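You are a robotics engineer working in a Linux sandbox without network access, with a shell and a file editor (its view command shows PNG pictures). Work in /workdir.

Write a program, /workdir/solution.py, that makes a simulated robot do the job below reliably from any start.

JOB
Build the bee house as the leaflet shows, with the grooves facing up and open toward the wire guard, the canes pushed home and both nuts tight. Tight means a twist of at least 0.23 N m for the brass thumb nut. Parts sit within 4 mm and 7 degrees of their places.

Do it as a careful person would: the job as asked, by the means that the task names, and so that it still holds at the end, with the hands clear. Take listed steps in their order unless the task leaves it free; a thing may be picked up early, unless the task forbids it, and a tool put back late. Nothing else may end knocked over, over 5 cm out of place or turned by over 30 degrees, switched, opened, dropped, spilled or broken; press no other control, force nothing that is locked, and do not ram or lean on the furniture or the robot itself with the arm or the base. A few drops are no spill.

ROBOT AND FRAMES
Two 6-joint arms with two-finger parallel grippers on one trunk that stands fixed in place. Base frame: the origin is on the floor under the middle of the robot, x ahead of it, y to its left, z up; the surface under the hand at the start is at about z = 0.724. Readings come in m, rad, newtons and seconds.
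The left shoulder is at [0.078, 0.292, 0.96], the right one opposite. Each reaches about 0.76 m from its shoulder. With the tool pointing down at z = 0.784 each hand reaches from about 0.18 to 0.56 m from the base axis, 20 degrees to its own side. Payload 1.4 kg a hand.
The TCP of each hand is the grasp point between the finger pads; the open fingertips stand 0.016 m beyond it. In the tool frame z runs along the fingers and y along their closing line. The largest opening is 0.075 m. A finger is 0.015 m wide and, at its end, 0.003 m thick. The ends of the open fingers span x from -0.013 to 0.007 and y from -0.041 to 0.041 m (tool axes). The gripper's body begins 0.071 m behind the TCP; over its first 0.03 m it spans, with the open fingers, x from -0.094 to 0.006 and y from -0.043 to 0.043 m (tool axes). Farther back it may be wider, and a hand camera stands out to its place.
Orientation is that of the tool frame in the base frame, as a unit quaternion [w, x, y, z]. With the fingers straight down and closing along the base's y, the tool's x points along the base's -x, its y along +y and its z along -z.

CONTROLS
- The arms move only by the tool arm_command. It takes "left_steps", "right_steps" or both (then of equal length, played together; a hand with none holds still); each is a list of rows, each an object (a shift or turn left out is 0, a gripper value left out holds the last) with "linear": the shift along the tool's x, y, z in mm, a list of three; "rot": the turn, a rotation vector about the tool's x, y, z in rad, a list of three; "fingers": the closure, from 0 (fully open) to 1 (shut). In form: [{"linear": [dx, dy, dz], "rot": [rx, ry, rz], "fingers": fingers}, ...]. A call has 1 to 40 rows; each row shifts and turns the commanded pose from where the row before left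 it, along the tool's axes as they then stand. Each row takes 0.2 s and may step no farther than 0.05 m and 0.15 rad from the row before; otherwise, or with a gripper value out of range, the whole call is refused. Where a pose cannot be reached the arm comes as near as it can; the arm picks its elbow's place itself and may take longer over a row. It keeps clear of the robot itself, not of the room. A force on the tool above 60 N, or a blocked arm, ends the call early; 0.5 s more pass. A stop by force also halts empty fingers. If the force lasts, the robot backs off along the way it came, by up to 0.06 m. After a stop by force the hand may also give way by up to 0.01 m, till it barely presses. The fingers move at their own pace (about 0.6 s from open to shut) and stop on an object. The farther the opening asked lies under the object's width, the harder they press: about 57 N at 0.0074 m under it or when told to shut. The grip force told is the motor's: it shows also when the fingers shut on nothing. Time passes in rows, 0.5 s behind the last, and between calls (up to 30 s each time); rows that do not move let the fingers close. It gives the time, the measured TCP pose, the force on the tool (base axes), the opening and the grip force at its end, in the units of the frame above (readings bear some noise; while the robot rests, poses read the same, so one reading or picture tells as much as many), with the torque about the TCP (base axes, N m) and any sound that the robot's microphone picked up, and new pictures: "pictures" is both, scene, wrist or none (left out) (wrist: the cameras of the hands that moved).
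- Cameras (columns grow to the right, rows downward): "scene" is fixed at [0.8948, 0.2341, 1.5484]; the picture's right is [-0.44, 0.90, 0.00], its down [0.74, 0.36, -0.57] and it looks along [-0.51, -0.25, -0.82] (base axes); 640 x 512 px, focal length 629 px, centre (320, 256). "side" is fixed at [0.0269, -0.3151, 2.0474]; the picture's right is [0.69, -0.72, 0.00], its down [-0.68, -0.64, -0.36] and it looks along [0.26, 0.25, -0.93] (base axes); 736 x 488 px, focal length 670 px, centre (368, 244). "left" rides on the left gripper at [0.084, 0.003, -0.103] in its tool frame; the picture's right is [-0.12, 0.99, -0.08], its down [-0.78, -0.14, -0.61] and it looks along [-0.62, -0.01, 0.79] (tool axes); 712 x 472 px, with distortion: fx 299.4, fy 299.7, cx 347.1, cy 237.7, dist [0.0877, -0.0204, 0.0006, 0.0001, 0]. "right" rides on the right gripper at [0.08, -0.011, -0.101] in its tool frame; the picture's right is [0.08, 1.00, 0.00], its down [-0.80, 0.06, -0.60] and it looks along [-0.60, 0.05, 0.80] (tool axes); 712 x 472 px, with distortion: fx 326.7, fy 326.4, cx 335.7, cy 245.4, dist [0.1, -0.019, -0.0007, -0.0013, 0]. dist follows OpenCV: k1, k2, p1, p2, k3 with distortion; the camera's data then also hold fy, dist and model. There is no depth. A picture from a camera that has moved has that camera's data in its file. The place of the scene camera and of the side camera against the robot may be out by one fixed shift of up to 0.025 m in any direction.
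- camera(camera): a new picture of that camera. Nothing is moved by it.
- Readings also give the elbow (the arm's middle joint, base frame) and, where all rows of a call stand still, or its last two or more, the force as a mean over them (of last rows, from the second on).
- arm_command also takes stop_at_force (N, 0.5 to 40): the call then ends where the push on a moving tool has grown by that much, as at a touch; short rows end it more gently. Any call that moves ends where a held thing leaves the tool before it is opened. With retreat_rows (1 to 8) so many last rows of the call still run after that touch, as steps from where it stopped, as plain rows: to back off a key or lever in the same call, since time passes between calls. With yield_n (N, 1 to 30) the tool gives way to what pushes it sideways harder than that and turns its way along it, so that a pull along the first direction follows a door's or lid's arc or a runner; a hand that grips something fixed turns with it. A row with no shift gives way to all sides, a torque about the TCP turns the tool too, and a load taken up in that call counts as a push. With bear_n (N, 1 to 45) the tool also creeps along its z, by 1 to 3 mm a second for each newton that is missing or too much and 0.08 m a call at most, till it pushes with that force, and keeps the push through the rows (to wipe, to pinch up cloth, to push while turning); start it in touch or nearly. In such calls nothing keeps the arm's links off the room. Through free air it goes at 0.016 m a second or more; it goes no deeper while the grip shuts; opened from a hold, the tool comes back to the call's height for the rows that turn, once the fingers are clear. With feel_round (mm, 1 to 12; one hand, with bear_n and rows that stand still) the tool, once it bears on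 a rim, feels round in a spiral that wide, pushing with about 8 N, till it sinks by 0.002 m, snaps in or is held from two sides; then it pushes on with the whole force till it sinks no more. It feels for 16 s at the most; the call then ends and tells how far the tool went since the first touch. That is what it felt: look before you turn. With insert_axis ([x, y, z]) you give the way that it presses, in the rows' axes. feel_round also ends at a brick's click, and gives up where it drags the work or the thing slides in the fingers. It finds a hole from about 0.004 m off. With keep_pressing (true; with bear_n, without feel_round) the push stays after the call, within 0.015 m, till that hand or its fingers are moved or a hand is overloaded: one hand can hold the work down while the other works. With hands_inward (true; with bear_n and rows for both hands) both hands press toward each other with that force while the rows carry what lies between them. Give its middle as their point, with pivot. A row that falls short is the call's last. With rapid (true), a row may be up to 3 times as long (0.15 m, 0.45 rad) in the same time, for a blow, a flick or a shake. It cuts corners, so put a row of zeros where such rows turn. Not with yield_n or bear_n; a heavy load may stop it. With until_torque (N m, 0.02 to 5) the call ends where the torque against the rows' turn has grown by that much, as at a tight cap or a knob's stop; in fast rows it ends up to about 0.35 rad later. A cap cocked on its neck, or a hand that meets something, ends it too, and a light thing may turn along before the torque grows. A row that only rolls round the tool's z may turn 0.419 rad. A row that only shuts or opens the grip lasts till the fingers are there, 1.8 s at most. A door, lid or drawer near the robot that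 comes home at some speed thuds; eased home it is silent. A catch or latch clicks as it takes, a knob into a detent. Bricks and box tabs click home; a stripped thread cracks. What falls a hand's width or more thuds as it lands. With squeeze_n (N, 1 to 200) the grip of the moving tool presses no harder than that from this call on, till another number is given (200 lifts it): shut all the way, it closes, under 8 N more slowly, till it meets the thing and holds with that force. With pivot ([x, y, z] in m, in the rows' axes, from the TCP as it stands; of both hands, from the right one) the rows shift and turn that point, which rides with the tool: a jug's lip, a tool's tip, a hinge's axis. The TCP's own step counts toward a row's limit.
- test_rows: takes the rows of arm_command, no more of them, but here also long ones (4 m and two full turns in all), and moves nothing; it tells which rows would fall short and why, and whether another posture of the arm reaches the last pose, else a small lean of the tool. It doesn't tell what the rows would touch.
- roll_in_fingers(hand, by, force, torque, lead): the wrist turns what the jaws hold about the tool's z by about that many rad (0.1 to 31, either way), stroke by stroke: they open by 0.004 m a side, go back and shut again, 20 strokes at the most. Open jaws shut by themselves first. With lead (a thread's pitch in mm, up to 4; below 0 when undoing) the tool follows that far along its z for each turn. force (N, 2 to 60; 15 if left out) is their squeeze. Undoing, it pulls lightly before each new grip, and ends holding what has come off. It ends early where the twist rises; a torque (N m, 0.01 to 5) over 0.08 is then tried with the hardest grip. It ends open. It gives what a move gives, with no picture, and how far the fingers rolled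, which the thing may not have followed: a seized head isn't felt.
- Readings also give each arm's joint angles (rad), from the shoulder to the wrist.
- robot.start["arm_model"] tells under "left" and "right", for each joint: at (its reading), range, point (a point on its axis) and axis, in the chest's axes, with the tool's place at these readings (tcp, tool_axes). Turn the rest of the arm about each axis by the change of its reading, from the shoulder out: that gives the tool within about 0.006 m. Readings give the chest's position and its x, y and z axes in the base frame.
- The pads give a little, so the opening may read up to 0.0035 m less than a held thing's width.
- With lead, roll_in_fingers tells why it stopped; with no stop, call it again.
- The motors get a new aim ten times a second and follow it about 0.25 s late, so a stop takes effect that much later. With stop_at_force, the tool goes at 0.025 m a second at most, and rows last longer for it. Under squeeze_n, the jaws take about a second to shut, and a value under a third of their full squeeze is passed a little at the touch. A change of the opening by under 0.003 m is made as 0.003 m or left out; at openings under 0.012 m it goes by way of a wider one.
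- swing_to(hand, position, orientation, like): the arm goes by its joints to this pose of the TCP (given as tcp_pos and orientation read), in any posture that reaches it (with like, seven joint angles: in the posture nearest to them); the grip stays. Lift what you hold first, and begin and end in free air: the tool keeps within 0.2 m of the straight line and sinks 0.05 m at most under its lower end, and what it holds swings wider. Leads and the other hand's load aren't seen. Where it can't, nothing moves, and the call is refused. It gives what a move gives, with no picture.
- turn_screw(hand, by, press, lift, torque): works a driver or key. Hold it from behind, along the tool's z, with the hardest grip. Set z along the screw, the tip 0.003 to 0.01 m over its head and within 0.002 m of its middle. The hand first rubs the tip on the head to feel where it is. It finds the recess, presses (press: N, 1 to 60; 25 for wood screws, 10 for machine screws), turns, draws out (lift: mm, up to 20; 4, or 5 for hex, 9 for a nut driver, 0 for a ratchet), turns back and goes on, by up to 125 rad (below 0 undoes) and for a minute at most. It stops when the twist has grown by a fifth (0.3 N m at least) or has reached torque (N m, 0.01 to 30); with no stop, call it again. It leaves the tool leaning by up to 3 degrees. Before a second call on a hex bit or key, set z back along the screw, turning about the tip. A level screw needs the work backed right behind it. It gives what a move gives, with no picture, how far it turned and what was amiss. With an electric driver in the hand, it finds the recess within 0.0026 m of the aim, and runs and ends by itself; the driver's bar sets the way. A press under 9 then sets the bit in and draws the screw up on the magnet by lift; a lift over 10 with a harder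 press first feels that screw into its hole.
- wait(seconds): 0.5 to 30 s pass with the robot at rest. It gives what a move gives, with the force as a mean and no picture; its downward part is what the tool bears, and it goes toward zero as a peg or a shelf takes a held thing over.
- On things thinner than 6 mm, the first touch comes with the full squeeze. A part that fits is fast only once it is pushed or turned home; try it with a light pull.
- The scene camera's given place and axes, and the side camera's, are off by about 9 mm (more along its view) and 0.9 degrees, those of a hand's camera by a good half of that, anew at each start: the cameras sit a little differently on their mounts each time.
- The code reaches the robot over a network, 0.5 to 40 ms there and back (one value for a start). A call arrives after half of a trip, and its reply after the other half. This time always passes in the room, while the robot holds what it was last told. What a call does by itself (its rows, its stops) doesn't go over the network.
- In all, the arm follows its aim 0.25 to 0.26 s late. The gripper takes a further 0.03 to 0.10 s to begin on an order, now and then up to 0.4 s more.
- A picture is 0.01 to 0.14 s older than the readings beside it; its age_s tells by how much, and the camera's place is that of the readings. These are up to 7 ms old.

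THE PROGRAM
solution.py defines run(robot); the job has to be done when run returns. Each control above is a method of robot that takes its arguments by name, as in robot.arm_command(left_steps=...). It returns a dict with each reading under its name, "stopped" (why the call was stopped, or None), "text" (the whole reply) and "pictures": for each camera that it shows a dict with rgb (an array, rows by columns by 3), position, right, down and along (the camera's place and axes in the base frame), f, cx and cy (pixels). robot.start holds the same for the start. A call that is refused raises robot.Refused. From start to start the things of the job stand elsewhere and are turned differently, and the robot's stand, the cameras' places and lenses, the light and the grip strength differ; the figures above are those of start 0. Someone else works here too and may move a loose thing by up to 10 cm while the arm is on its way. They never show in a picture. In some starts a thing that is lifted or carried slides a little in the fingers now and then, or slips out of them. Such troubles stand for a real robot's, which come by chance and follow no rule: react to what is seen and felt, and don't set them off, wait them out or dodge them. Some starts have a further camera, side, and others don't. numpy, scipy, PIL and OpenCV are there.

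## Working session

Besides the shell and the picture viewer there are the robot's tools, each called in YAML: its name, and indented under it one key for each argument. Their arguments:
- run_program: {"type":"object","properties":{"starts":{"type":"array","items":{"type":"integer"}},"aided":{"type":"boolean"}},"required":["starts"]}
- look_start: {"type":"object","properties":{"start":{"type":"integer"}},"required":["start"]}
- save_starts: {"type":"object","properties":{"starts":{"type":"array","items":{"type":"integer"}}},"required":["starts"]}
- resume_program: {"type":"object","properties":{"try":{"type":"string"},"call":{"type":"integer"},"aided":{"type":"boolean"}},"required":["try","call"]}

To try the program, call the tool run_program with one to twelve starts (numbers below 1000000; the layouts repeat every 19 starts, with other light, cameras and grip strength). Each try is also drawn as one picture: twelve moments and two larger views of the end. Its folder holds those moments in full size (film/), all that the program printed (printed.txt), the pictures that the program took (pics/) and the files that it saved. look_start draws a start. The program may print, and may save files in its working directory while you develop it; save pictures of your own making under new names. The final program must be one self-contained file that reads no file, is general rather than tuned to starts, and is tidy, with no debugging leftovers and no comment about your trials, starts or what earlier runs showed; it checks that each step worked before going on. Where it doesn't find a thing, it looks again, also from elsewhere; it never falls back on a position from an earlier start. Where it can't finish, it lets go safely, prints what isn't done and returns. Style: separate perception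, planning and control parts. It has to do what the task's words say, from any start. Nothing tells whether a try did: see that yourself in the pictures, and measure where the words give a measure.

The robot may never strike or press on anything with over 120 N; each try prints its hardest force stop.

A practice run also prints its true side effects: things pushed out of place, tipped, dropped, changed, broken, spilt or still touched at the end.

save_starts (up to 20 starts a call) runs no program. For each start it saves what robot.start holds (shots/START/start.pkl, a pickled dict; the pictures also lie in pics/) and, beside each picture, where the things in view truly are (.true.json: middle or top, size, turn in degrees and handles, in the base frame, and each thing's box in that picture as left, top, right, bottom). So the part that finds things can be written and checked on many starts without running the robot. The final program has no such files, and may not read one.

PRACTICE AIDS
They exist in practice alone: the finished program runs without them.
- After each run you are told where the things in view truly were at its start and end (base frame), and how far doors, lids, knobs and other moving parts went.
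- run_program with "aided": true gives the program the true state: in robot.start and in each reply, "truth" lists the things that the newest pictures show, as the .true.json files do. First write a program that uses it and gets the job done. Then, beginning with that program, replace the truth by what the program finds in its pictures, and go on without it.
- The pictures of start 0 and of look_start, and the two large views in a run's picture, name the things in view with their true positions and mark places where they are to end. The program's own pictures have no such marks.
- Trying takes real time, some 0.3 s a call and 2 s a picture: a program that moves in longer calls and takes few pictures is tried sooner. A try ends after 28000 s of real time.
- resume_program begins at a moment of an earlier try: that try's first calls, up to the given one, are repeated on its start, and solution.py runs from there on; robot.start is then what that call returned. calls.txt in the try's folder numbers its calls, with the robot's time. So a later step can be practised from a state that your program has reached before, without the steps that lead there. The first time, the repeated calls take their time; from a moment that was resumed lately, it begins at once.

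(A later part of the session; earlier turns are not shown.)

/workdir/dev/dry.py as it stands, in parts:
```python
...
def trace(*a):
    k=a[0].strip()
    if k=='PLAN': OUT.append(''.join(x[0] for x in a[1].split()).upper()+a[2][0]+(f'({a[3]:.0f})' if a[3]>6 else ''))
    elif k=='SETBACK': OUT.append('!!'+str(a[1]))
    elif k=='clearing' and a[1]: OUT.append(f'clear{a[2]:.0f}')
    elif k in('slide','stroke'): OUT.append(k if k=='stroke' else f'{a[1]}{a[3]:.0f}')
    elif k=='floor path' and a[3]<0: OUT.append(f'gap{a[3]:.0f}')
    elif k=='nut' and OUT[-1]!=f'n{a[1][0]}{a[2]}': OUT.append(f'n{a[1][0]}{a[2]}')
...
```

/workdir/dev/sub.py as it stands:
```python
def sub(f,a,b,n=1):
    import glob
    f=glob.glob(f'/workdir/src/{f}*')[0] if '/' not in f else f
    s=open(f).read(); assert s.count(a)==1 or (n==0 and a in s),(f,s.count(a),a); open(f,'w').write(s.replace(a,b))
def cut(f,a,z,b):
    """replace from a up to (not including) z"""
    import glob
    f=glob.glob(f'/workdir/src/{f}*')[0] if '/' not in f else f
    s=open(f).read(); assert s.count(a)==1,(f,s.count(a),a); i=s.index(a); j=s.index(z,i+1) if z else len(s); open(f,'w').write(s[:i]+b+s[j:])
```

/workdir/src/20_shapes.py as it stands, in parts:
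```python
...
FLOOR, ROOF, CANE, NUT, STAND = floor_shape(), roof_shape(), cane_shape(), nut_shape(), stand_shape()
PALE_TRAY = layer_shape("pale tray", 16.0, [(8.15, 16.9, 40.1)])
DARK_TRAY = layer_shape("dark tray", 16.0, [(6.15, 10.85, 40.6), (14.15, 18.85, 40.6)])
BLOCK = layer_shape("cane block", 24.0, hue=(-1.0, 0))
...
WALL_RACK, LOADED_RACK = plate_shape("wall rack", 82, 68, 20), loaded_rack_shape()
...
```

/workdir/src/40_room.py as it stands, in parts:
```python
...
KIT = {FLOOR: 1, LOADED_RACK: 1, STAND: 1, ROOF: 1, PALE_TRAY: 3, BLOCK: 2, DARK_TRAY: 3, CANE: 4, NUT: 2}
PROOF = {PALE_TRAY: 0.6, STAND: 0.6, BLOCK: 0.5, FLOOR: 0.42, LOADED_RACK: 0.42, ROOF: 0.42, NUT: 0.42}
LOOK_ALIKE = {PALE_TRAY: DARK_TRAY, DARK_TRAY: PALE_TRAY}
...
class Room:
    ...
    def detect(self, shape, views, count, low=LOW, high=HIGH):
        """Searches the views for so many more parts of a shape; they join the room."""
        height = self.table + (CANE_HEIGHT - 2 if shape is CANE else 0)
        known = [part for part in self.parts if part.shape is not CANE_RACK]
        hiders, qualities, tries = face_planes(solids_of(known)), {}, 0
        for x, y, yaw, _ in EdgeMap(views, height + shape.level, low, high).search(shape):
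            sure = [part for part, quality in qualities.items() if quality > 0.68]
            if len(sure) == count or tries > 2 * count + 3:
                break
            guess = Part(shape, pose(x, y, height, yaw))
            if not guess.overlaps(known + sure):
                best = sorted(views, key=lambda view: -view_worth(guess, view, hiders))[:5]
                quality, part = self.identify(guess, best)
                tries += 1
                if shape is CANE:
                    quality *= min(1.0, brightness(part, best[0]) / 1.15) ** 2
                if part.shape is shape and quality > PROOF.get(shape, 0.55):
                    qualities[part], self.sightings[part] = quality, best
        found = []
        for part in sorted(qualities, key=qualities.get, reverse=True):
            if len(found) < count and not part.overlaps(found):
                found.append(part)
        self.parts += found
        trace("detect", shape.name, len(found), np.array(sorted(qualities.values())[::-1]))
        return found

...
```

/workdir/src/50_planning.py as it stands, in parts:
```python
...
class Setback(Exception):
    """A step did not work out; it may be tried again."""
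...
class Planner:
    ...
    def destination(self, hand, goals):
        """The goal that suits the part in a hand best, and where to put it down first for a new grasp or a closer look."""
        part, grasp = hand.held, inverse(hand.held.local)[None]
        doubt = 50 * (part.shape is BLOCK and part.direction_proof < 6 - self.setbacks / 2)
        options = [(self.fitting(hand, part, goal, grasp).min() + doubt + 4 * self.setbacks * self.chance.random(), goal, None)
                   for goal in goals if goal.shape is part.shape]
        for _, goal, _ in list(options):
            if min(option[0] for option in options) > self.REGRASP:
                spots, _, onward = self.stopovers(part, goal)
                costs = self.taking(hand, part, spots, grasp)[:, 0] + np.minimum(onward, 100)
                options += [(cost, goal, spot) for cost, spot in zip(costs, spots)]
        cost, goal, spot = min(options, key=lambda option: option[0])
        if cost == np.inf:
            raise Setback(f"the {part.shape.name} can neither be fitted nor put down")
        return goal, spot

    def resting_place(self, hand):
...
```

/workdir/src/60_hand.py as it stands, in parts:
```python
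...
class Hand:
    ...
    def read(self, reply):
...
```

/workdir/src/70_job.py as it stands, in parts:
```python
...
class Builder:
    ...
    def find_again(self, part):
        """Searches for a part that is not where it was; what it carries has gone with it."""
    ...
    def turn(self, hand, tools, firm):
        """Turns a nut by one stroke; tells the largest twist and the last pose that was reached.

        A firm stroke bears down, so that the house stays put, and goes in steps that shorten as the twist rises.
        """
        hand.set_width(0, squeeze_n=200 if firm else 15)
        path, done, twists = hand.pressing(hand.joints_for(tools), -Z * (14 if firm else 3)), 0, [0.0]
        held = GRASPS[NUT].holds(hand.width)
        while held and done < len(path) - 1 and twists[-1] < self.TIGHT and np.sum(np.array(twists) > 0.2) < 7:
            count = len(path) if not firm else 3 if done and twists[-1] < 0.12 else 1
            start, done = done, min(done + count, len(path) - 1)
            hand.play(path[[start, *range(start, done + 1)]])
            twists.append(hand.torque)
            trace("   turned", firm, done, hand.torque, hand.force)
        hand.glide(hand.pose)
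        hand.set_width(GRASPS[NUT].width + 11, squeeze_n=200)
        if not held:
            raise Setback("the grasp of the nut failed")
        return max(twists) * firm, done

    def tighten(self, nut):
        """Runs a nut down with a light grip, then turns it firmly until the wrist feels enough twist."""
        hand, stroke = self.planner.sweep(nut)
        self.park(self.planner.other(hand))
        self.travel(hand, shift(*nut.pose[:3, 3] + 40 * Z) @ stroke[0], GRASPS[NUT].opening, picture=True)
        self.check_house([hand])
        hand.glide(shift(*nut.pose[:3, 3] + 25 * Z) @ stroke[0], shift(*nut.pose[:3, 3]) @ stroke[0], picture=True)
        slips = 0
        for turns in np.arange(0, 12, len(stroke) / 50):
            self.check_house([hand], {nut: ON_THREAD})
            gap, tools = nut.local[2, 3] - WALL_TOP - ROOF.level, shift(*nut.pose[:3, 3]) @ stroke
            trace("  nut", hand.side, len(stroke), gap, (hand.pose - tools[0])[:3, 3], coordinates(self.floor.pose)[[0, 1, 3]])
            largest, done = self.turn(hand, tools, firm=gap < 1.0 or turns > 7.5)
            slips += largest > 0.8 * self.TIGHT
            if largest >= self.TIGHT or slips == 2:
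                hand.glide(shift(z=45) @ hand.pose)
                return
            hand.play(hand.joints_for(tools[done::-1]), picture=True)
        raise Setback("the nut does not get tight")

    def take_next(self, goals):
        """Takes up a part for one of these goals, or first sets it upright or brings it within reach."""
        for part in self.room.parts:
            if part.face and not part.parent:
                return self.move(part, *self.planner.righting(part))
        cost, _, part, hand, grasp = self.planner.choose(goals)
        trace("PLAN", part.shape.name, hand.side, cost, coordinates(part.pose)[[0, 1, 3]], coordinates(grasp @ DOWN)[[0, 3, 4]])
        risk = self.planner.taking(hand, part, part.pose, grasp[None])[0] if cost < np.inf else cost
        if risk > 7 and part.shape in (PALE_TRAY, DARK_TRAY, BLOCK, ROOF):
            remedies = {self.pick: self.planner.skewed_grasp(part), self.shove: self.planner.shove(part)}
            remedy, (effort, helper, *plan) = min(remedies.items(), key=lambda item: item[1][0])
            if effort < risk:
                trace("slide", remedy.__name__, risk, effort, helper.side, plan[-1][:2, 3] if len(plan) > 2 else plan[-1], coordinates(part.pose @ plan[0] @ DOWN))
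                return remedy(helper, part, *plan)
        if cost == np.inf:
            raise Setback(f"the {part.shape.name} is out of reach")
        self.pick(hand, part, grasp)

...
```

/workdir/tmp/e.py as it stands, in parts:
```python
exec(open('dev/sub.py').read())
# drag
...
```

```bash
cd /workdir && ./tr 055_start101 | awk '$1>=385' | grep -v -E 'trim|worth' | cut -c1-130 | head -190
```

```text
387     look r [-0.17 0.06 0.34] *flor:0.69/61 *nuut:0.67/68 roof:0.66/255 nuut:0.77/57
387   nut right 30 2.72 [1.8 -2.5 0.77] [387.7 18.5 6.0]
389    turned False 29 0.11 [3.7 1.9 3.6]
392     look r [-0.16 -0.25 0.40] *flor:0.67/61 *nuut:0.61/68 roof:0.64/250 nuut:0.80/60
392   nut right 30 2.83 [1.3 -4.8 0.24] [388.3 18.9 5.7]
394    turned False 29 0.12 [3.2 4.4 2.7]
397     look r [-0.22 0.22 0.39] *flor:0.69/59 *nuut:0.62/68 roof:0.65/253 nuut:0.82/59
397   nut right 30 2.57 [1.2 -2.5 1.1] [388.8 18.6 5.2]
399    turned False 29 0.10 [5.5 3.2 1.9]
402     look r [-0.15 -0.13 0.08] *flor:0.68/61 *nuut:0.65/68 roof:0.68/251 nuut:0.78/59
402   nut right 30 2.68 [1.7 -3.4 1.2] [389.0 18.6 5.3]
404    turned True 1 0.26 [-2.7 -2.5 13.8]
405    turned True 2 0.31 [-1.7 -0.50 14.9]
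406    turned True 3 0.53 [-1.1 -2.5 13.7]
411     look l [0.98 0.07 0.62] *flor:0.84/0 roof:0.83/176 nuut:0.80/63 nuut:0.73/24
412     look l [0.26 -0.03 0.22] *flor:0.80/0 *nuut:0.82/69 roof:0.78/174 nuut:0.63/32
412   nut left 30 6.27 [-0.21 -0.87 -1.1] [386.8 19.0 4.1]
414    turned False 29 0.03 [1.0 -0.50 0.80]
417     look l [0.31 0.09 -0.12] *flor:0.81/0 *nuut:0.83/69 roof:0.79/168 nuut:0.62/31
417   nut left 30 5.96 [0.71 -0.14 1.3] [386.6 18.8 4.1]
419    turned False 29 0.02 [1.1 -0.50 4.2]
422     look l [0.21 0.01 0.13] *flor:0.81/0 *nuut:0.78/68 roof:0.81/168 nuut:0.62/31
422   nut left 30 5.68 [1.0 -0.02 1.7] [386.4 18.7 4.1]
424    turned False 29 0.03 [0.50 -0.70 2.9]
427     look l [0.00 -0.12 0.02] *flor:0.81/0 *nuut:0.76/69 roof:0.82/162 nuut:0.64/31
427   nut left 30 5.47 [0.04 0.10 1.5] [386.5 18.7 4.1]
429    turned False 29 -0.05 [-1.3 0.20 3.1]
432     look l [0.22 -0.05 0.24] *flor:0.83/0 *nuut:0.76/68 roof:0.85/152 nuut:0.60/25
432   nut left 30 5.16 [1.9 1.4 2.2] [386.3 18.7 4.1]
434    turned False 29 0.04 [-1.4 0.50 2.9]
437     look l [0.05 -0.17 0.48] *flor:0.83/0 *nuut:0.75/68 roof:0.85/159 nuut:0.67/31
437   nut left 30 5.11 [0.69 0.04 0.89] [386.4 18.7 4.1]
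439    turned False 29 0.01 [-0.40 0.90 2.3]
442     look l [0.05 -0.08 0.47] *flor:0.82/0 *nuut:0.72/68 roof:0.85/154 nuut:0.62/25
442   nut left 30 4.79 [2.1 0.99 1.1] [386.4 18.7 4.0]
444    turned False 29 0.04 [0.60 -0.50 -0.70]
447     look l [0.03 -0.12 0.27] *flor:0.82/0 *nuut:0.73/68 roof:0.84/158 nuut:0.65/31
447   nut left 30 4.59 [1.1 0.67 0.52] [386.4 18.7 4.1]
449    turned False 29 0.02 [1.5 -0.10 2.1]
452     look l [0.02 -0.10 0.47] *flor:0.83/0 *nuut:0.74/68 roof:0.85/156 nuut:0.63/25
452   nut left 30 4.02 [1.1 1.2 1.9] [386.5 18.8 4.0]
454    turned False 29 -0.02 [0.00 -0.50 3.0]
457     look l [-0.04 -0.21 0.53] *flor:0.82/0 *nuut:0.73/67 roof:0.84/155 nuut:0.64/25
457   nut left 30 3.78 [1.2 1.9 1.1] [386.7 19.1 4.1]
459    turned False 29 0.15 [-2.4 1.4 3.3]
462     look l [0.22 -0.01 0.69] *flor:0.82/0 *nuut:0.73/68 roof:0.84/155 nuut:0.64/25
462   nut left 30 3.67 [2.0 1.1 1.2] [386.6 18.9 4.1]
464 SETBACK the left hand was held up
466     look l [-0.51 -0.53 0.65] *flor:0.85/0 roof:0.87/158 nuut:0.73/63 nuut:0.62/16
467     look l [-0.23 -0.22 0.71] *flor:0.79/0 *nuut:0.66/68 roof:0.83/155 nuut:0.61/28
467   nut left 30 3.40 [-0.43 1.7 -0.77] [388.0 20.4 4.0]
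469 SETBACK the left hand was held up
470     look l [0.03 -0.27 0.51] *flor:0.85/0 roof:0.87/164 nuut:0.73/64 nuut:0.77/30
471     look l [-0.11 -0.16 0.78] *flor:0.82/0 *nuut:0.73/69 roof:0.85/157 nuut:0.67/31
471   nut left 30 3.03 [-3.6 1.9 -0.86] [388.0 21.2 4.4]
473    turned False 29 0.14 [0.90 -0.50 0.20]
476     look l [0.43 0.37 0.61] *flor:0.79/0 *nuut:0.68/68 roof:0.82/152 nuut:0.58/21
476   nut left 30 2.99 [-1.1 3.6 -0.03] [387.1 20.5 4.3]
478    turned False 29 0.12 [1.6 -0.10 1.0]
481     look l [0.33 0.14 0.36] *flor:0.81/0 *nuut:0.72/68 roof:0.84/155 nuut:0.63/25
481   nut left 30 3.04 [-2.2 2.7 -0.06] [386.7 20.3 4.3]
483    turned False 29 0.14 [1.4 0.30 1.9]
486     look l [0.19 0.12 0.29] *flor:0.81/0 *nuut:0.73/69 roof:0.83/156 nuut:0.65/31
486   nut left 30 2.77 [-3.1 2.3 -0.95] [386.6 20.4 4.5]
488    turned False 29 0.12 [0.20 0.50 1.4]
491     look l [0.09 -0.05 0.53] *flor:0.81/0 *nuut:0.75/69 roof:0.82/156 nuut:0.64/30
491   nut left 30 2.91 [-2.8 2.3 0.16] [386.5 20.3 4.6]
493    turned False 29 0.08 [0.60 -0.20 2.4]
496     look l [0.19 -0.12 0.60] *flor:0.83/0 *nuut:0.78/69 roof:0.84/155 nuut:0.66/31
496   nut left 30 2.61 [-1.9 1.3 0.17] [386.4 20.7 4.8]
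498    turned False 29 0.22 [5.2 -2.6 0.30]
501     look l [0.20 -0.09 0.62] *flor:0.81/0 *nuut:0.70/68 roof:0.83/150 nuut:0.66/23
501   nut left 30 2.78 [-1.9 3.6 -0.55] [386.0 20.8 4.9]
503    turned False 29 0.11 [0.90 -0.80 0.80]
506     look l [0.02 0.03 0.25] *flor:0.82/0 *nuut:0.71/69 roof:0.85/155 nuut:0.66/30
506   nut left 30 2.58 [-2.0 2.2 -0.44] [385.8 21.0 4.9]
508    turned False 29 0.12 [1.6 -1.0 0.50]
511     look l [0.00 -0.09 0.40] *flor:0.82/0 *nuut:0.73/66 roof:0.84/153 nuut:0.66/25
511   nut left 30 2.49 [-2.4 2.9 0.66] [385.9 21.3 5.0]
513    turned False 29 0.08 [2.5 -1.1 1.2]
516     look l [-0.14 -0.31 -0.08] *flor:0.82/0 *nuut:0.71/62 roof:0.85/151 nuut:0.69/25
516   nut left 30 2.39 [-3.0 3.1 -0.38] [385.9 22.0 5.0]
518    turned False 29 0.10 [4.6 -2.4 1.0]
521     look l [0.24 0.20 0.55] *flor:0.83/0 *nuut:0.79/61 roof:0.82/149 nuut:0.64/19
521   nut left 30 2.23 [-1.5 4.3 0.32] [385.6 21.7 5.0]
523    turned False 29 0.12 [1.1 -2.4 1.1]
526     look l [0.12 0.07 0.35] *flor:0.82/0 *nuut:0.74/62 roof:0.83/149 nuut:0.65/21
526   nut left 30 2.09 [-2.6 3.8 -0.44] [385.5 21.8 5.1]
528    turned False 29 0.16 [2.9 -0.60 1.9]
531     look l [0.17 0.01 0.59] *flor:0.82/0 *nuut:0.75/62 roof:0.82/150 nuut:0.66/23
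531   nut left 30 2.01 [-2.5 3.6 0.21] [385.4 21.8 5.2]
533    turned False 29 0.11 [2.3 -0.90 1.3]
536     look l [0.32 0.07 0.35] *flor:0.82/0 *nuut:0.79/62 roof:0.80/151 nuut:0.65/21
536   nut left 30 1.89 [-2.4 3.5 -0.42] [385.0 21.7 5.2]
538    turned True 1 0.51 [-0.90 0.50 13.0]
543     look r [0.05 -0.19 1.4] *flor:0.80/16 roof:0.78/234 nuut:0.80/56 nuut:0.83/57
544     look r [-0.40 0.05 1.3] *flor:0.75/52 *nuut:0.73/62 roof:0.73/224 nuut:0.80/50
544   nut right 30 1.43 [-1.9 0.16 0.12] [385.0 22.5 6.2]
546    turned False 29 0.14 [1.8 2.2 0.30]
549     look r [-0.43 0.41 1.2] *flor:0.73/57 *nuut:0.68/60 roof:0.73/224 nuut:0.80/53
549   nut right 30 1.01 [-0.53 -0.04 0.85] [385.7 21.9 6.0]
551 SETBACK the right hand was held up
553     look r [0.22 -0.14 1.3] *flor:0.80/19 roof:0.79/234 nuut:0.80/55 nuut:0.82/57
554     look r [-0.35 0.28 1.1] *flor:0.73/53 *nuut:0.68/60 roof:0.72/224 nuut:0.79/46
554   nut right 30 0.93 [-1.9 0.02 -0.37] [385.1 22.5 6.2]
556    turned True 1 0.31 [-2.3 -3.3 13.6]
557    turned True 2 0.40 [-2.0 -2.4 14.2]
```

```bash
cd /workdir && ./tr 055_start101 | awk '$1>=255 && $1<388' | grep -v -E 'trim|worth|turned' | cut -c1-130 | grep -v -E '^3[4-8][0-9] +look'; ls runs/055_start101 | grep -v -E '^o[0-9]|state'; ls runs/055_start101/film
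```

```text
255     look r [0.80 -0.52 -0.39] *shll:0.76/44 *flor:0.86/49 roof:0.86/346 cack:0.85/116 shll:0.83/66
255    fed 0 -1.51 [-2.3 -0.19 0.00] [0.30 0.30 -0.40]
256    release 6.50 5.35 [-2.5 0.00 0.00] [0.50 0.30 -0.90]
258     look r [-0.09 0.65 -0.30] *flor:0.87/47 *shll:0.76/43 roof:0.86/361 cack:0.88/70 wird:0.81/147
258    placed 0.76 [-0.28 -0.01 0.51 -0.15 1.3 0.01]
258 PLAN wire guard right 1.35 [549.4 -112.1 8.7] [-4.5 -0.00 30.0]
259     look r [0.26 0.62 0.58] *wird:0.75/63 loll:0.82/76 wack:0.85/37
260    at grip [-1.9 -0.31 -1.6]
261    width 7.00
263     look r [0.43 -0.03 0.77] *wird:0.81/40 *flor:0.86/4 roof:0.82/276 shll:0.85/78 cack:0.83/34
263    hover [0.61 -1.0 3.8 1.4 -0.04 -0.25] grasp [-4.7 0.29 94.9 -0.40 30.3 -0.06]
264     look r [0.19 0.13 1.4] *wird:0.68/39 *flor:0.86/48 shll:0.81/84 cack:0.91/117 cack:0.82/63
264    before [0.33 0.35 -1.2 -0.84 -0.32 -0.00]
266     look r [-0.60 0.25 0.37] *wird:0.69/37 *flor:0.84/47 cack:0.81/83 shll:0.80/80 cack:0.86/81
266    fed 0 1.15 [-0.37 -1.4 0.00] [0.10 0.30 -0.80]
267    release 4.50 3.28 [-1.7 -0.07 0.00] [-1.3 -0.20 0.00]
269     look r [-0.86 0.25 0.21] *flor:0.88/34 *wird:0.73/59 cack:0.90/128 shll:0.84/67 roof:0.81/261
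269    placed 0.73 [-0.27 0.02 0.77 0.10 -0.91 -0.09]
269 PLAN long wall right 5.96 [558.5 -168.0 9.0] [-24.5 -0.00 30.0]
270     look r [-0.38 1.4 0.93] *loll:0.71/70 wack:0.84/73
271    at grip [0.08 -0.58 1.1]
272    width 7.00
274     look r [0.56 -0.17 -0.12] *loll:0.77/49 *flor:0.88/17 cack:0.89/126 roof:0.87/229 wird:0.82/88
274    hover [-1.6 -0.39 -3.8 -0.17 -0.16 0.18] grasp [-23.4 0.30 95.5 -0.37 29.9 -0.08]
275     look r [0.18 -0.17 -0.13] *loll:0.75/50 *flor:0.87/53 cack:0.87/113 wird:0.80/99 shll:0.71/41
275    before [-2.8 1.2 -0.07 0.05 -0.46 0.37]
277     look r [-0.79 0.28 -0.14] *loll:0.70/49 *flor:0.85/46 cack:0.82/118 shll:0.77/54 roof:0.84/182
277    fed 0 0.52 [-0.08 -0.87 0.00] [0.50 0.50 -1.4]
278    release 6.50 5.09 [-0.85 -0.19 0.00] [-1.0 -1.1 -1.1]
280     look r [0.47 -0.68 -0.75] *flor:0.85/49 *loll:0.85/69 roof:0.81/241 cack:0.88/118 cack:0.85/95
280    placed 0.85 [-0.19 -0.13 1.6 -0.18 -2.6 0.51]
282     look l [1.0 -0.44 -0.27] *flor:0.85/66 cack:0.89/123 shll:0.81/82 cack:0.90/109 loll:0.53/38
283     look l [0.64 -0.32 -0.31] *flor:0.87/59 cack:0.82/118 shll:0.76/87 cack:0.94/102 loll:0.84/33
283    pushed [1.3 -0.28 -2.2] [2.0 -0.10 3.3]
284     look l [0.24 -0.46 -1.0] *flor:0.85/73 *loll:0.52/47 cack:0.89/124 shll:0.84/76 cack:0.90/108
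284    placed 0.52 [0.01 0.40 0.02 0.01 0.01 -0.29]
284 PLAN roof left 0.09 [496.6 252.3 8.9] [-8.1 -0.00 20.0]
285     look l [0.34 -0.65 -0.27] *roof:0.88/270
286    at grip [2.3 0.69 0.45]
287    width 17.10
290     look l [0.72 0.27 -0.19] r [-0.76 1.2 1.3] *roof:0.90/421 *flor:0.76/45 wird:0.81/135 shll:0.75/89 cack:0.69/78
290    hover [0.97 -0.70 2.3 0.23 0.39 -0.26] grasp [-9.6 0.50 30.0 0.09 19.9 0.03]
292     look l [1.3 -0.51 0.32] r [-0.82 0.31 1.5] *roof:0.89/424 *flor:0.70/36 wack:0.84/34 lend:0.79/26 wird:0.76/115
292    before [-1.1 -2.1 2.3 -0.31 0.44 -0.42]
294    fed 0 8.09 [0.81 -2.9 0.00] [0.00 0.00 1.0]
297     look l [0.21 -1.5 0.13] r [-0.57 0.53 1.5] *roof:0.89/431 *flor:0.70/40 wack:0.83/30 wird:0.76/115 shll:0.73/89
297    before [0.28 -3.0 2.7 -0.07 0.39 -0.37]
299    fed 1 8.09 [2.3 -1.3 0.00] [-1.0 -0.30 2.4]
302    fed 2 2.29 [0.40 0.30 0.00] [-0.40 -0.10 -0.40]
303    release -0.50 1.33 [-0.11 -0.06 0.00] [-0.70 -0.50 0.60]
306     look l [0.39 -0.41 -0.73] r [-0.59 0.89 0.83] *flor:0.82/42 *roof:0.83/504 wack:0.93/111 wird:0.60/24 shll:0.55/23
306    placed 0.83 [0.19 -0.51 -0.20 -0.20 -0.02 0.19]
306 PLAN nut left 0.35 [448.3 491.6 -0.01] [0.00 -70.0 0.00]
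307     look l [-0.10 -0.51 -0.15] *nuut:0.75/62
308    at grip [1.8 -1.7 0.29]
309    width 22.00
312     look l [-0.61 -1.1 -0.70] r [0.49 1.5 0.99] *nuut:0.75/90 *flor:0.79/148 roof:0.82/555 wack:0.90/106 lend:0.89/46
312    hover [-3.5 -0.25 -2.7 -0.04 -0.59 0.30] grasp [1.2 0.96 27.4 -129.9 0.00 -0.21]
314     look l [-0.96 -1.4 -1.1] r [0.98 1.6 1.0] *nuut:0.75/91 *flor:0.80/168 roof:0.81/576 wack:0.90/109 lend:0.89/44
314    before [-0.89 2.2 -2.6 -0.11 -0.47 0.25]
316    fed 0 0.56 [-0.71 0.04 0.00] [1.4 -1.0 2.8]
317    release -0.50 -0.02 [-0.19 0.89 0.00] [1.4 -2.1 -1.7]
320     look l [-0.87 -1.5 -1.4] r [0.71 1.5 1.0] *flor:0.81/155 *nuut:0.79/113 roof:0.83/535 wack:0.89/108 lend:0.89/48
320    placed 0.79 [-0.20 0.18 -0.17 -0.08 0.04 -0.18]
320 PLAN nut left 2.49 [217.0 378.8 -0.03] [0.00 -70.0 0.00]
321     look l [-0.79 -0.06 -0.29] *nuut:0.80/62
322    at grip [-0.30 -0.24 -0.04]
323    width 21.30
326     look l [0.09 0.16 -0.67] r [-0.39 1.5 1.1] *nuut:0.82/92 *flor:0.79/116 roof:0.80/506 wack:0.90/151 nuut:0.74/63
326    hover [1.5 1.9 -0.82 0.49 0.68 0.83] grasp [0.20 0.73 28.1 50.0 0.39 -0.07]
328     look l [-0.73 -1.1 -0.98] r [0.19 1.4 1.2] *nuut:0.83/94 *flor:0.78/114 roof:0.80/490 wack:0.92/155 nuut:0.72/57
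328    before [-0.93 0.71 -1.3 -0.02 -0.34 0.29]
330    fed 0 0.32 [-0.12 -0.03 0.00] [0.30 -2.0 -1.4]
331    release -0.50 -0.77 [0.26 0.23 0.00] [-1.0 -0.70 -0.80]
334     look l [0.00 -0.60 -0.99] r [0.30 1.3 1.4] *flor:0.81/106 *nuut:0.84/115 roof:0.81/467 wack:0.91/155 wird:0.69/47
334    placed 0.84 [0.32 -0.13 -0.16 -0.06 -0.18 0.16]
336     look r [-0.42 -0.11 0.05] *flor:0.76/17 roof:0.72/252 nuut:0.82/64 nuut:0.82/66
337     look r [-0.65 0.31 0.22] *flor:0.70/55 *nuut:0.70/68 roof:0.66/261 nuut:0.78/47
337   nut right 30 5.50 [-0.58 0.17 -0.16] [385.0 20.2 6.0]
342   nut right 30 5.11 [-0.09 0.69 0.15] [385.9 19.7 5.9]
347   nut right 30 4.52 [0.84 -0.80 0.93] [386.0 19.6 6.1]
352   nut right 30 4.12 [1.1 -0.76 0.64] [386.3 19.4 6.1]
357   nut right 30 3.87 [2.3 -1.9 0.66] [386.0 19.6 6.2]
362   nut right 30 3.33 [1.4 -1.4 1.4] [385.8 19.8 6.1]
367   nut right 30 3.04 [0.53 -0.63 -0.61] [386.4 19.1 6.1]
372   nut right 30 2.90 [2.1 -2.8 0.77] [387.1 18.9 5.9]
377   nut right 30 2.66 [2.2 -2.3 0.26] [387.3 19.0 5.9]
382   nut right 30 2.54 [2.3 -1.9 0.20] [387.4 18.8 5.9]
387   nut right 30 2.72 [1.8 -2.5 0.77] [387.7 18.5 6.0]
calls.txt
film
film.png
k0000_left.jpg
k0000_right.jpg
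k0000_scene.jpg
k0000_side.jpg
k0001_left.jpg
k0001_right.jpg
k0002_left.jpg
k0002_right.jpg
k0003_left.jpg
k0003_right.jpg
k0004_left.jpg
k0004_right.jpg
k0005_left.jpg
k0005_right.jpg
k0006_left.jpg
k0006_right.jpg
k0007_left.jpg
k0007_right.jpg
k0008_left.jpg
k0008_right.jpg
k0010_left.jpg
k0014_left.jpg
k0021_left.jpg
k0023_right.jpg
k0027_right.jpg
k0034_right.jpg
k0036_left.jpg
k0040_left.jpg
k0047_left.jpg
k0048_right.jpg
k0053_right.jpg
k0057_right.jpg
k0064_right.jpg
k0065_left.jpg
k0070_left.jpg
k0077_left.jpg
k0078_right.jpg
k0083_right.jpg
k0086_right.jpg
k0088_left.jpg
k0092_left.jpg
k0096_left.jpg
k0103_left.jpg
k0104_left.jpg
k0107_left.jpg
k0108_left.jpg
k0111_left.jpg
k0112_left.jpg
k0115_left.jpg
k0116_left.jpg
k0123_left.jpg
k0124_left.jpg
k0127_left.jpg
k0129_left.jpg
k0132_left.jpg
k0134_right.jpg
k0137_right.jpg
k0138_right.jpg
k0145_right.jpg
k0146_right.jpg
k0153_right.jpg
k0154_left.jpg
k0159_left.jpg
k0161_left.jpg
k0164_left.jpg
k0165_left.jpg
k0166_left.jpg
k0167_left.jpg
k0168_left.jpg
k0172_left.jpg
k0174_left.jpg
k0177_left.jpg
k0178_left.jpg
k0179_left.jpg
k0180_left.jpg
k0181_left.jpg
k0185_left.jpg
k0187_left.jpg
k0190_left.jpg
k0191_left.jpg
k0192_left.jpg
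k0193_left.jpg
k0194_left.jpg
k0198_left.jpg
k0200_left.jpg
k0203_left.jpg
k0205_right.jpg
k0206_right.jpg
k0207_right.jpg
k0209_left.jpg
k0216_left.jpg
k0217_right.jpg
k0222_right.jpg
k0223_right.jpg
k0225_right.jpg
k0228_right.jpg
k0229_right.jpg
k0230_right.jpg
k0231_right.jpg
k0232_right.jpg
k0236_right.jpg
k0237_right.jpg
k0239_right.jpg
k0242_right.jpg
k0244_left.jpg
k0245_left.jpg
k0246_left.jpg
k0248_right.jpg
k0252_right.jpg
k0253_right.jpg
k0255_right.jpg
k0258_right.jpg
k0259_right.jpg
k0263_right.jpg
k0264_right.jpg
k0266_right.jpg
k0269_right.jpg
k0270_right.jpg
k0274_right.jpg
k0275_right.jpg
k0277_right.jpg
k0280_right.jpg
k0282_left.jpg
k0283_left.jpg
k0284_left.jpg
k0285_left.jpg
k0289_left.jpg
k0290_right.jpg
k0291_left.jpg
k0292_right.jpg
k0296_left.jpg
k0297_right.jpg
k0305_left.jpg
k0306_right.jpg
k0307_left.jpg
k0311_left.jpg
k0312_right.jpg
k0313_left.jpg
k0314_right.jpg
k0319_left.jpg
k0320_right.jpg
k0321_left.jpg
k0325_left.jpg
k0326_right.jpg
k0327_left.jpg
k0328_right.jpg
k0333_left.jpg
k0334_right.jpg
k0336_right.jpg
k0337_right.jpg
k0342_right.jpg
k0347_right.jpg
k0352_right.jpg
k0357_right.jpg
k0362_right.jpg
k0367_right.jpg
k0372_right.jpg
k0377_right.jpg
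k0382_right.jpg
k0387_right.jpg
k0392_right.jpg
k0397_right.jpg
k0402_right.jpg
k0411_left.jpg
k0412_left.jpg
k0417_left.jpg
k0422_left.jpg
k0427_left.jpg
k0432_left.jpg
k0437_left.jpg
k0442_left.jpg
k0447_left.jpg
k0452_left.jpg
k0457_left.jpg
k0462_left.jpg
k0466_left.jpg
k0467_left.jpg
k0470_left.jpg
k0471_left.jpg
k0476_left.jpg
k0481_left.jpg
k0486_left.jpg
k0491_left.jpg
k0496_left.jpg
k0501_left.jpg
k0506_left.jpg
k0511_left.jpg
k0516_left.jpg
k0521_left.jpg
k0526_left.jpg
k0531_left.jpg
k0536_left.jpg
k0543_right.jpg
k0544_right.jpg
k0549_right.jpg
k0553_right.jpg
k0554_right.jpg
pics
printed.txt
rec.pkl
solution.py
trace.txt
00_0s.png
01_65s.png
02_122s.png
03_173s.png
04_265s.png
05_380s.png
06_586s.png
07_802s.png
08_991s.png
09_1162s.png
10_1444s.png
11_1671s.png
```

View /workdir/runs/055_start101/film.png

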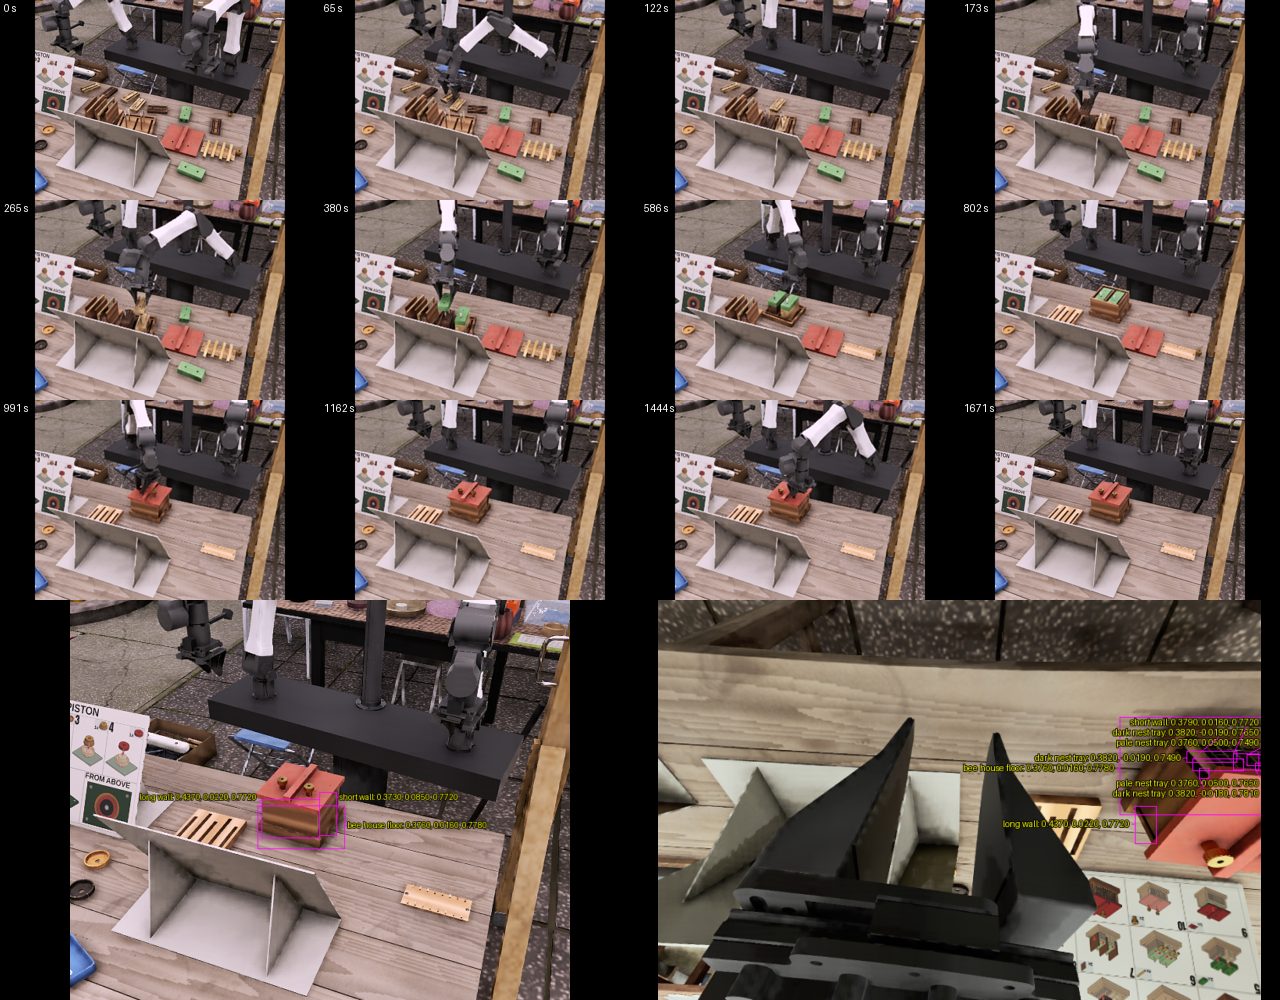

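```bash
cd /workdir && ls runs/055_start101/pics | tail -5; cat runs/055_start101/printed.txt | tail -5 | cut -c1-1500; python3 - <<'E'
import cv2,numpy as np
ims=[cv2.imread(f'runs/055_start101/{n}.jpg') for n in ('k0334_right','k0402_right','k0411_left','k0536_left','k0543_right','k0554_right')]
cv2.imwrite('tmp/a.png',np.vstack([np.hstack(ims[i:i+2]) for i in (0,2,4)]))
E
```

```text
608_right.png
612_right.json
612_right.png
613_right.json
613_right.png
The bee house is built and both nuts are tight.
real 3535 in calls 3372 calls 562
```

View /workdir/tmp/a.png

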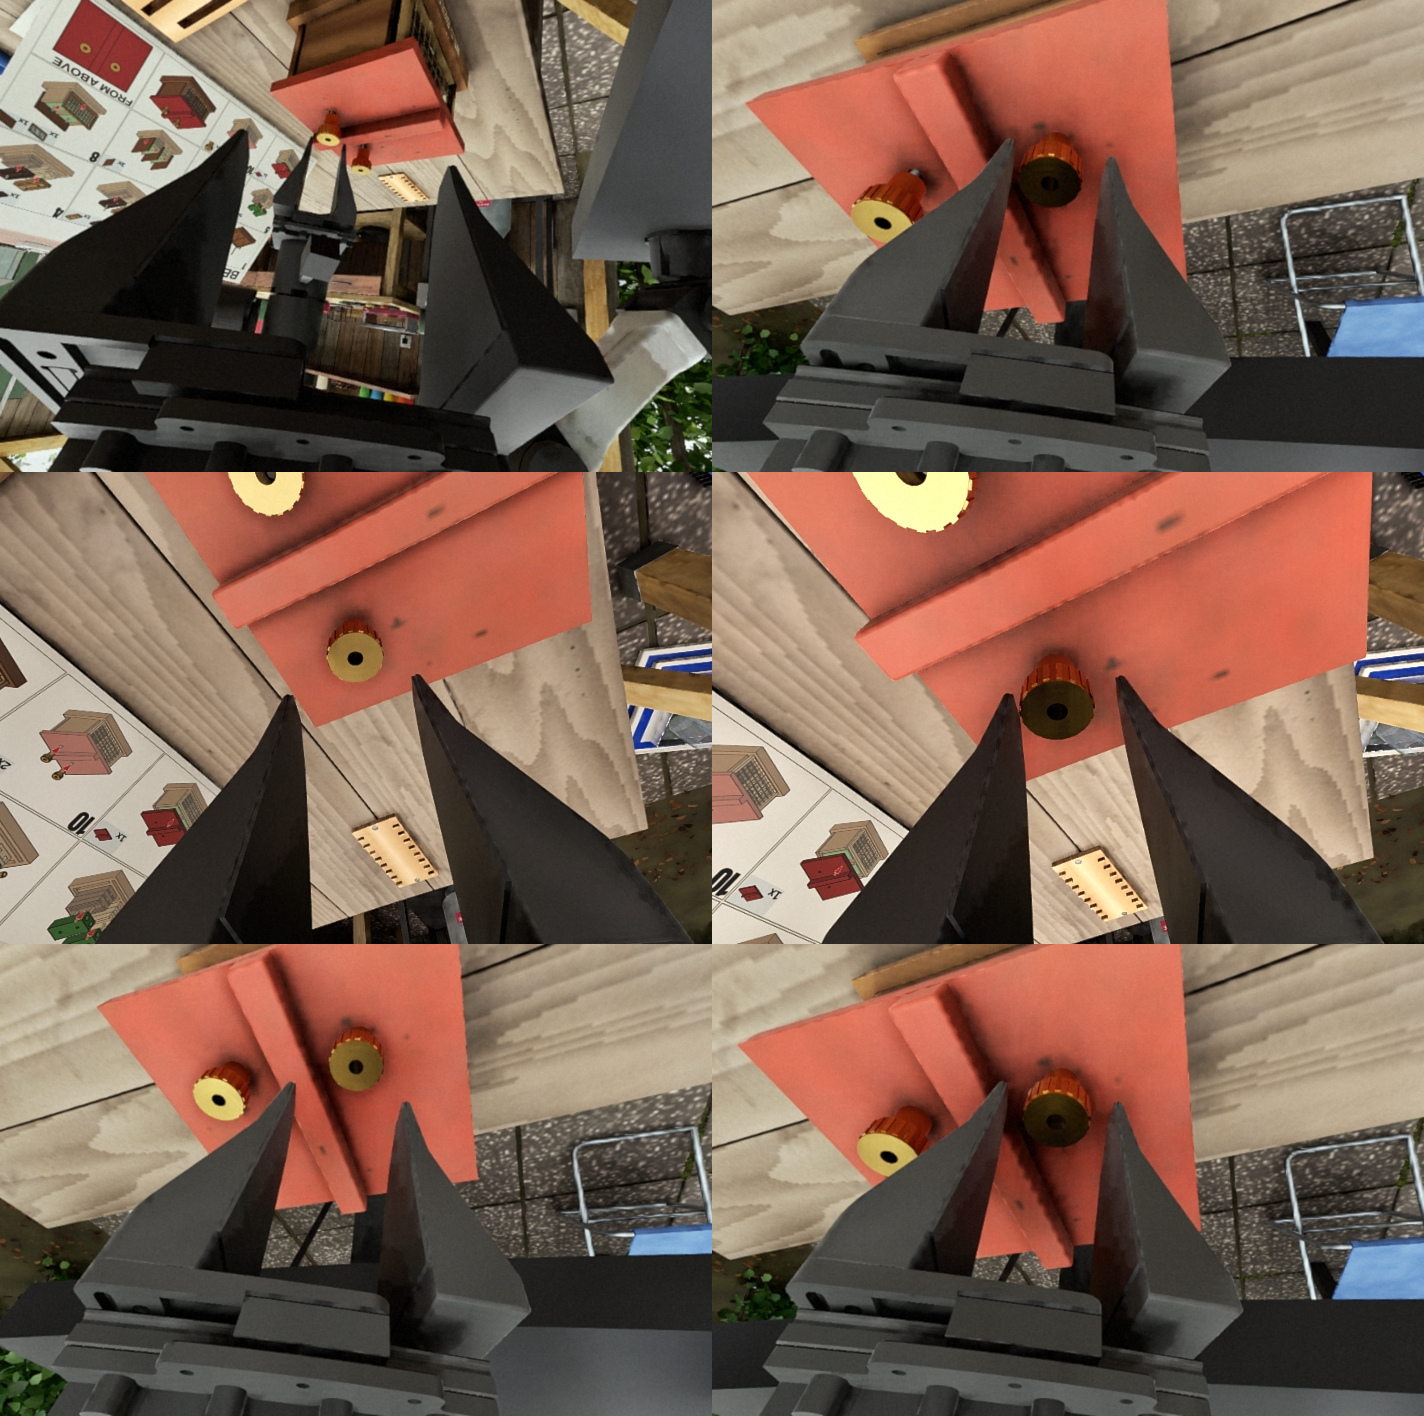

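```bash
cd /workdir && python3 - <<'E'
import glob,re
for f in sorted(glob.glob('runs/05[0-5]*/trace.txt')):
    out=''
    for l in open(f):
        m=re.match(r'(\d+) +nut (\w+) (\d+) ([-.\d]+)',l)
        if m: out+=('\n   ' if float(m[4])>5 and last<3 else ' ')+f'{m[2][0]}{float(m[4]):.1f}' if out else f'{m[3]} {m[2][0]}{float(m[4]):.1f}';last=float(m[4])
        m=re.match(r'(\d+) +turned (\w+) (\d+) ([-.\d]+)',l)
        if m and (m[2]=='False' or float(m[4])>.12): out+=(':' if m[2]=='False' else '*')+str(round(100*float(m[4])))
    if out: print(f.split('/')[1],out)
E
```

```text
050_start61 31 r5.7:2 r5.2:1 r4.4:3 r3.9:5 r3.0:3 r2.4:6 r1.9:-3 r1.2:1 r0.3 r-0.3*24*19*25*31*50
   r5.0:3 r4.4:0 r3.7:5 r3.2:6 r2.5:5 r1.8:6 r1.1:2 r0.5 r-0.1*19 r-0.6*30*41 r-0.9*31*46
050_start67 31 r5.8:4 r5.1:2 r4.4:3 r3.5:-1 r2.9:-1 r2.3:-1 r1.7:3 r1.0:0 r0.3 r-0.2*33*35*44
   r5.4:7 r4.9:2 r4.3:4 r3.8:4 r3.1:-1 r2.6:4 r1.8:3 r1.2:4 r0.7*18 r0.1*28*38 r-0.5*31*48
051_start81 30 r5.7:-3 r5.2:2 r4.5:2 r4.2:2 r3.5:1 r3.0:3 r2.5:6 r1.9:2 r1.4:3 r0.6*16*19*29*36
   l5.8:-1 l5.3:-2 l4.9:1 l4.4:3 l3.8:3 l3.4:2 l2.9:0 l2.4:3 l2.2:2 l1.5:25 l1.4:8 l1.4:11 l1.4:22 l1.4*33*48 r0.9*26*31*42
051_start84 30 r6.3:1 r5.5:4 r4.9:-1 r4.5:2 r4.0:1 r3.3:4 r2.8:1 r2.2:1 r1.5:5 r0.8*18*24*28*35*47
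   l6.2:1 l5.5:1 l4.8:2 l4.1:0 l3.5:0 l2.8:1 l2.1:4 l1.5:-2 l1.0 l0.5*23*31*41 r0.7*22*21*38
051_start87 30 r5.8:2 r5.2:3 r4.6:3 r3.9:3 r3.3:4 r2.8:-1 r2.1:0 r1.6:-1 r0.9 r0.2*29*36
   r5.8:-2 r5.2:5 r4.5:1 r4.0:1 r3.4:1 r2.8:-1 r2.3:3 r1.6:3 r0.9 r0.4*29*41 r-0.1*37
051_start91 31 r5.9:3 r5.2:3 r4.7:2 r3.9:2 r3.4:10 r2.8:-1 r2.1:3 r1.5:0 r0.9*16 r0.5*26*27*34*29*17*25*25*27 r0.3*41
   r6.0:5 r5.2:3 r4.5:1 r3.8:1 r3.1:3 r2.4:4 r1.7:8 r1.0:-2 r0.5 r-0.1*27*37 r0.0*29*17*26*17*20*50
052_start82 31 r5.3:7 r4.6:0 r4.1:1 r3.4:0 r2.7:0 r2.2:2 r1.7:6 r1.0 r0.4*16 r-0.0*22*24*34*38
   l5.6:0 l4.9:1 l4.3:4 l3.7:2 l3.0:5 l2.5:5 l1.8:2 l1.2:4 l0.5 l-0.1*15*23*35*41 r0.2*38
052_start83 30 r5.8:4 r5.1:2 r4.8:5 r4.3:0 r3.8:3 r3.1:2 r2.8:2 r2.2:3 r1.8:1 r1.1:6 r1.0 r0.7*21*33*25*29*21*25*30 r0.6*31*18*23*35*41
   l5.4:-2 l4.6:1 l4.0:6 l3.3:2 l2.5:-1 l1.8:-3 l1.3:1 l0.6 l0.0*13 l-0.5*15*23*28*35*29*16*23*38 r0.4*36
055_start101 30 r5.5:1 r5.1:-3 r4.5:0 r4.1:2 r3.9:1 r3.3:2 r3.0:3 r2.9:4 r2.7:4 r2.5:9 r2.7:11 r2.8:12 r2.6:10 r2.7*26*31*53
   l6.3:3 l6.0:2 l5.7:3 l5.5:-5 l5.2:4 l5.1:1 l4.8:4 l4.6:2 l4.0:-2 l3.8:15 l3.7 l3.4 l3.0:14 l3.0:12 l3.0:14 l2.8:12 l2.9:8 l2.6:22 l2.8:11 l2.6:12 l2.5:8 l2.4:10 l2.2:12 l2.1:16 l2.0:11 l1.9*51 r1.4:14 r1.0 r0.9*31*40
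055_start104 31 r5.7:1 r5.1:5 r4.6:5 r4.0:4 r3.2:1 r2.6:0 r1.9:4 r1.2:-3 r0.6*16*17 r-0.1*22*29*42
   r5.4:2 r4.7:1 r3.9:5 r3.1:6 r2.5:1 r1.9:2 r1.4:2 r0.6 r0.0 r-0.4*23*25*40 r-0.5*37
055_start111 30 r5.3:0 r4.7:0 r3.9:5 r3.0:6 r2.2:4 r1.7:-5 r1.0 r0.4 r-0.4 r-1.0*15*22*26*34*52
   r5.1:1 r4.8:-3 r4.2:4 r3.5:9 r2.6:5 r1.8:6 r1.3:3 r0.8 r0.2 r-0.5*16*29*31*30*15*29*49 r-0.7*34*37
```

```bash
cd /workdir && cat > tmp/ed.py <<'E'
exec(open('dev/sub.py').read())
sub('40','PROOF = {PALE_TRAY: 0.6, STAND: 0.6, BLOCK: 0.5, FLOOR: 0.42, LOADED_RACK: 0.42, ROOF: 0.42, NUT: 0.42}','FLAT_PARTS = (PALE_TRAY, DARK_TRAY, BLOCK, ROOF)')
sub('40','quality > PROOF.get(shape, 0.55)','quality > (0.66 if shape in FLAT_PARTS else 0.53)')
sub('70','part.shape in (PALE_TRAY, DARK_TRAY, BLOCK, ROOF)','part.shape in FLAT_PARTS')
sub('70','''        if cost == np.inf:
            raise Setback(f"the {part.shape.name} is out of reach")''','''        if cost == np.inf:
            if part in self.room.astray:
                self.find_again(part)
            raise Setback(f"the {part.shape.name} is out of reach")''')
sub('70','return max(twists) * firm, done','return max(twists), done')
sub('70','''        slips = 0
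''','''        slips, largest, firm = 0, 0.0, False
''')
sub('70','''            largest, done = self.turn(hand, tools, firm=gap < 1.0 or turns > 7.5)
            slips += largest > 0.8 * self.TIGHT
            if largest >= self.TIGHT or slips == 2:
''','''            firm = firm or gap < 1 or largest > 0.1 or turns > 4.5
            largest, done = self.turn(hand, tools, firm)
            slips += firm and largest > 0.8 * self.TIGHT
            if firm and largest >= self.TIGHT or slips == 2:
''')
E
python3 tmp/ed.py; grep -n "PROOF" src/*; ./mk full
```

```text
2433 solution.py
```

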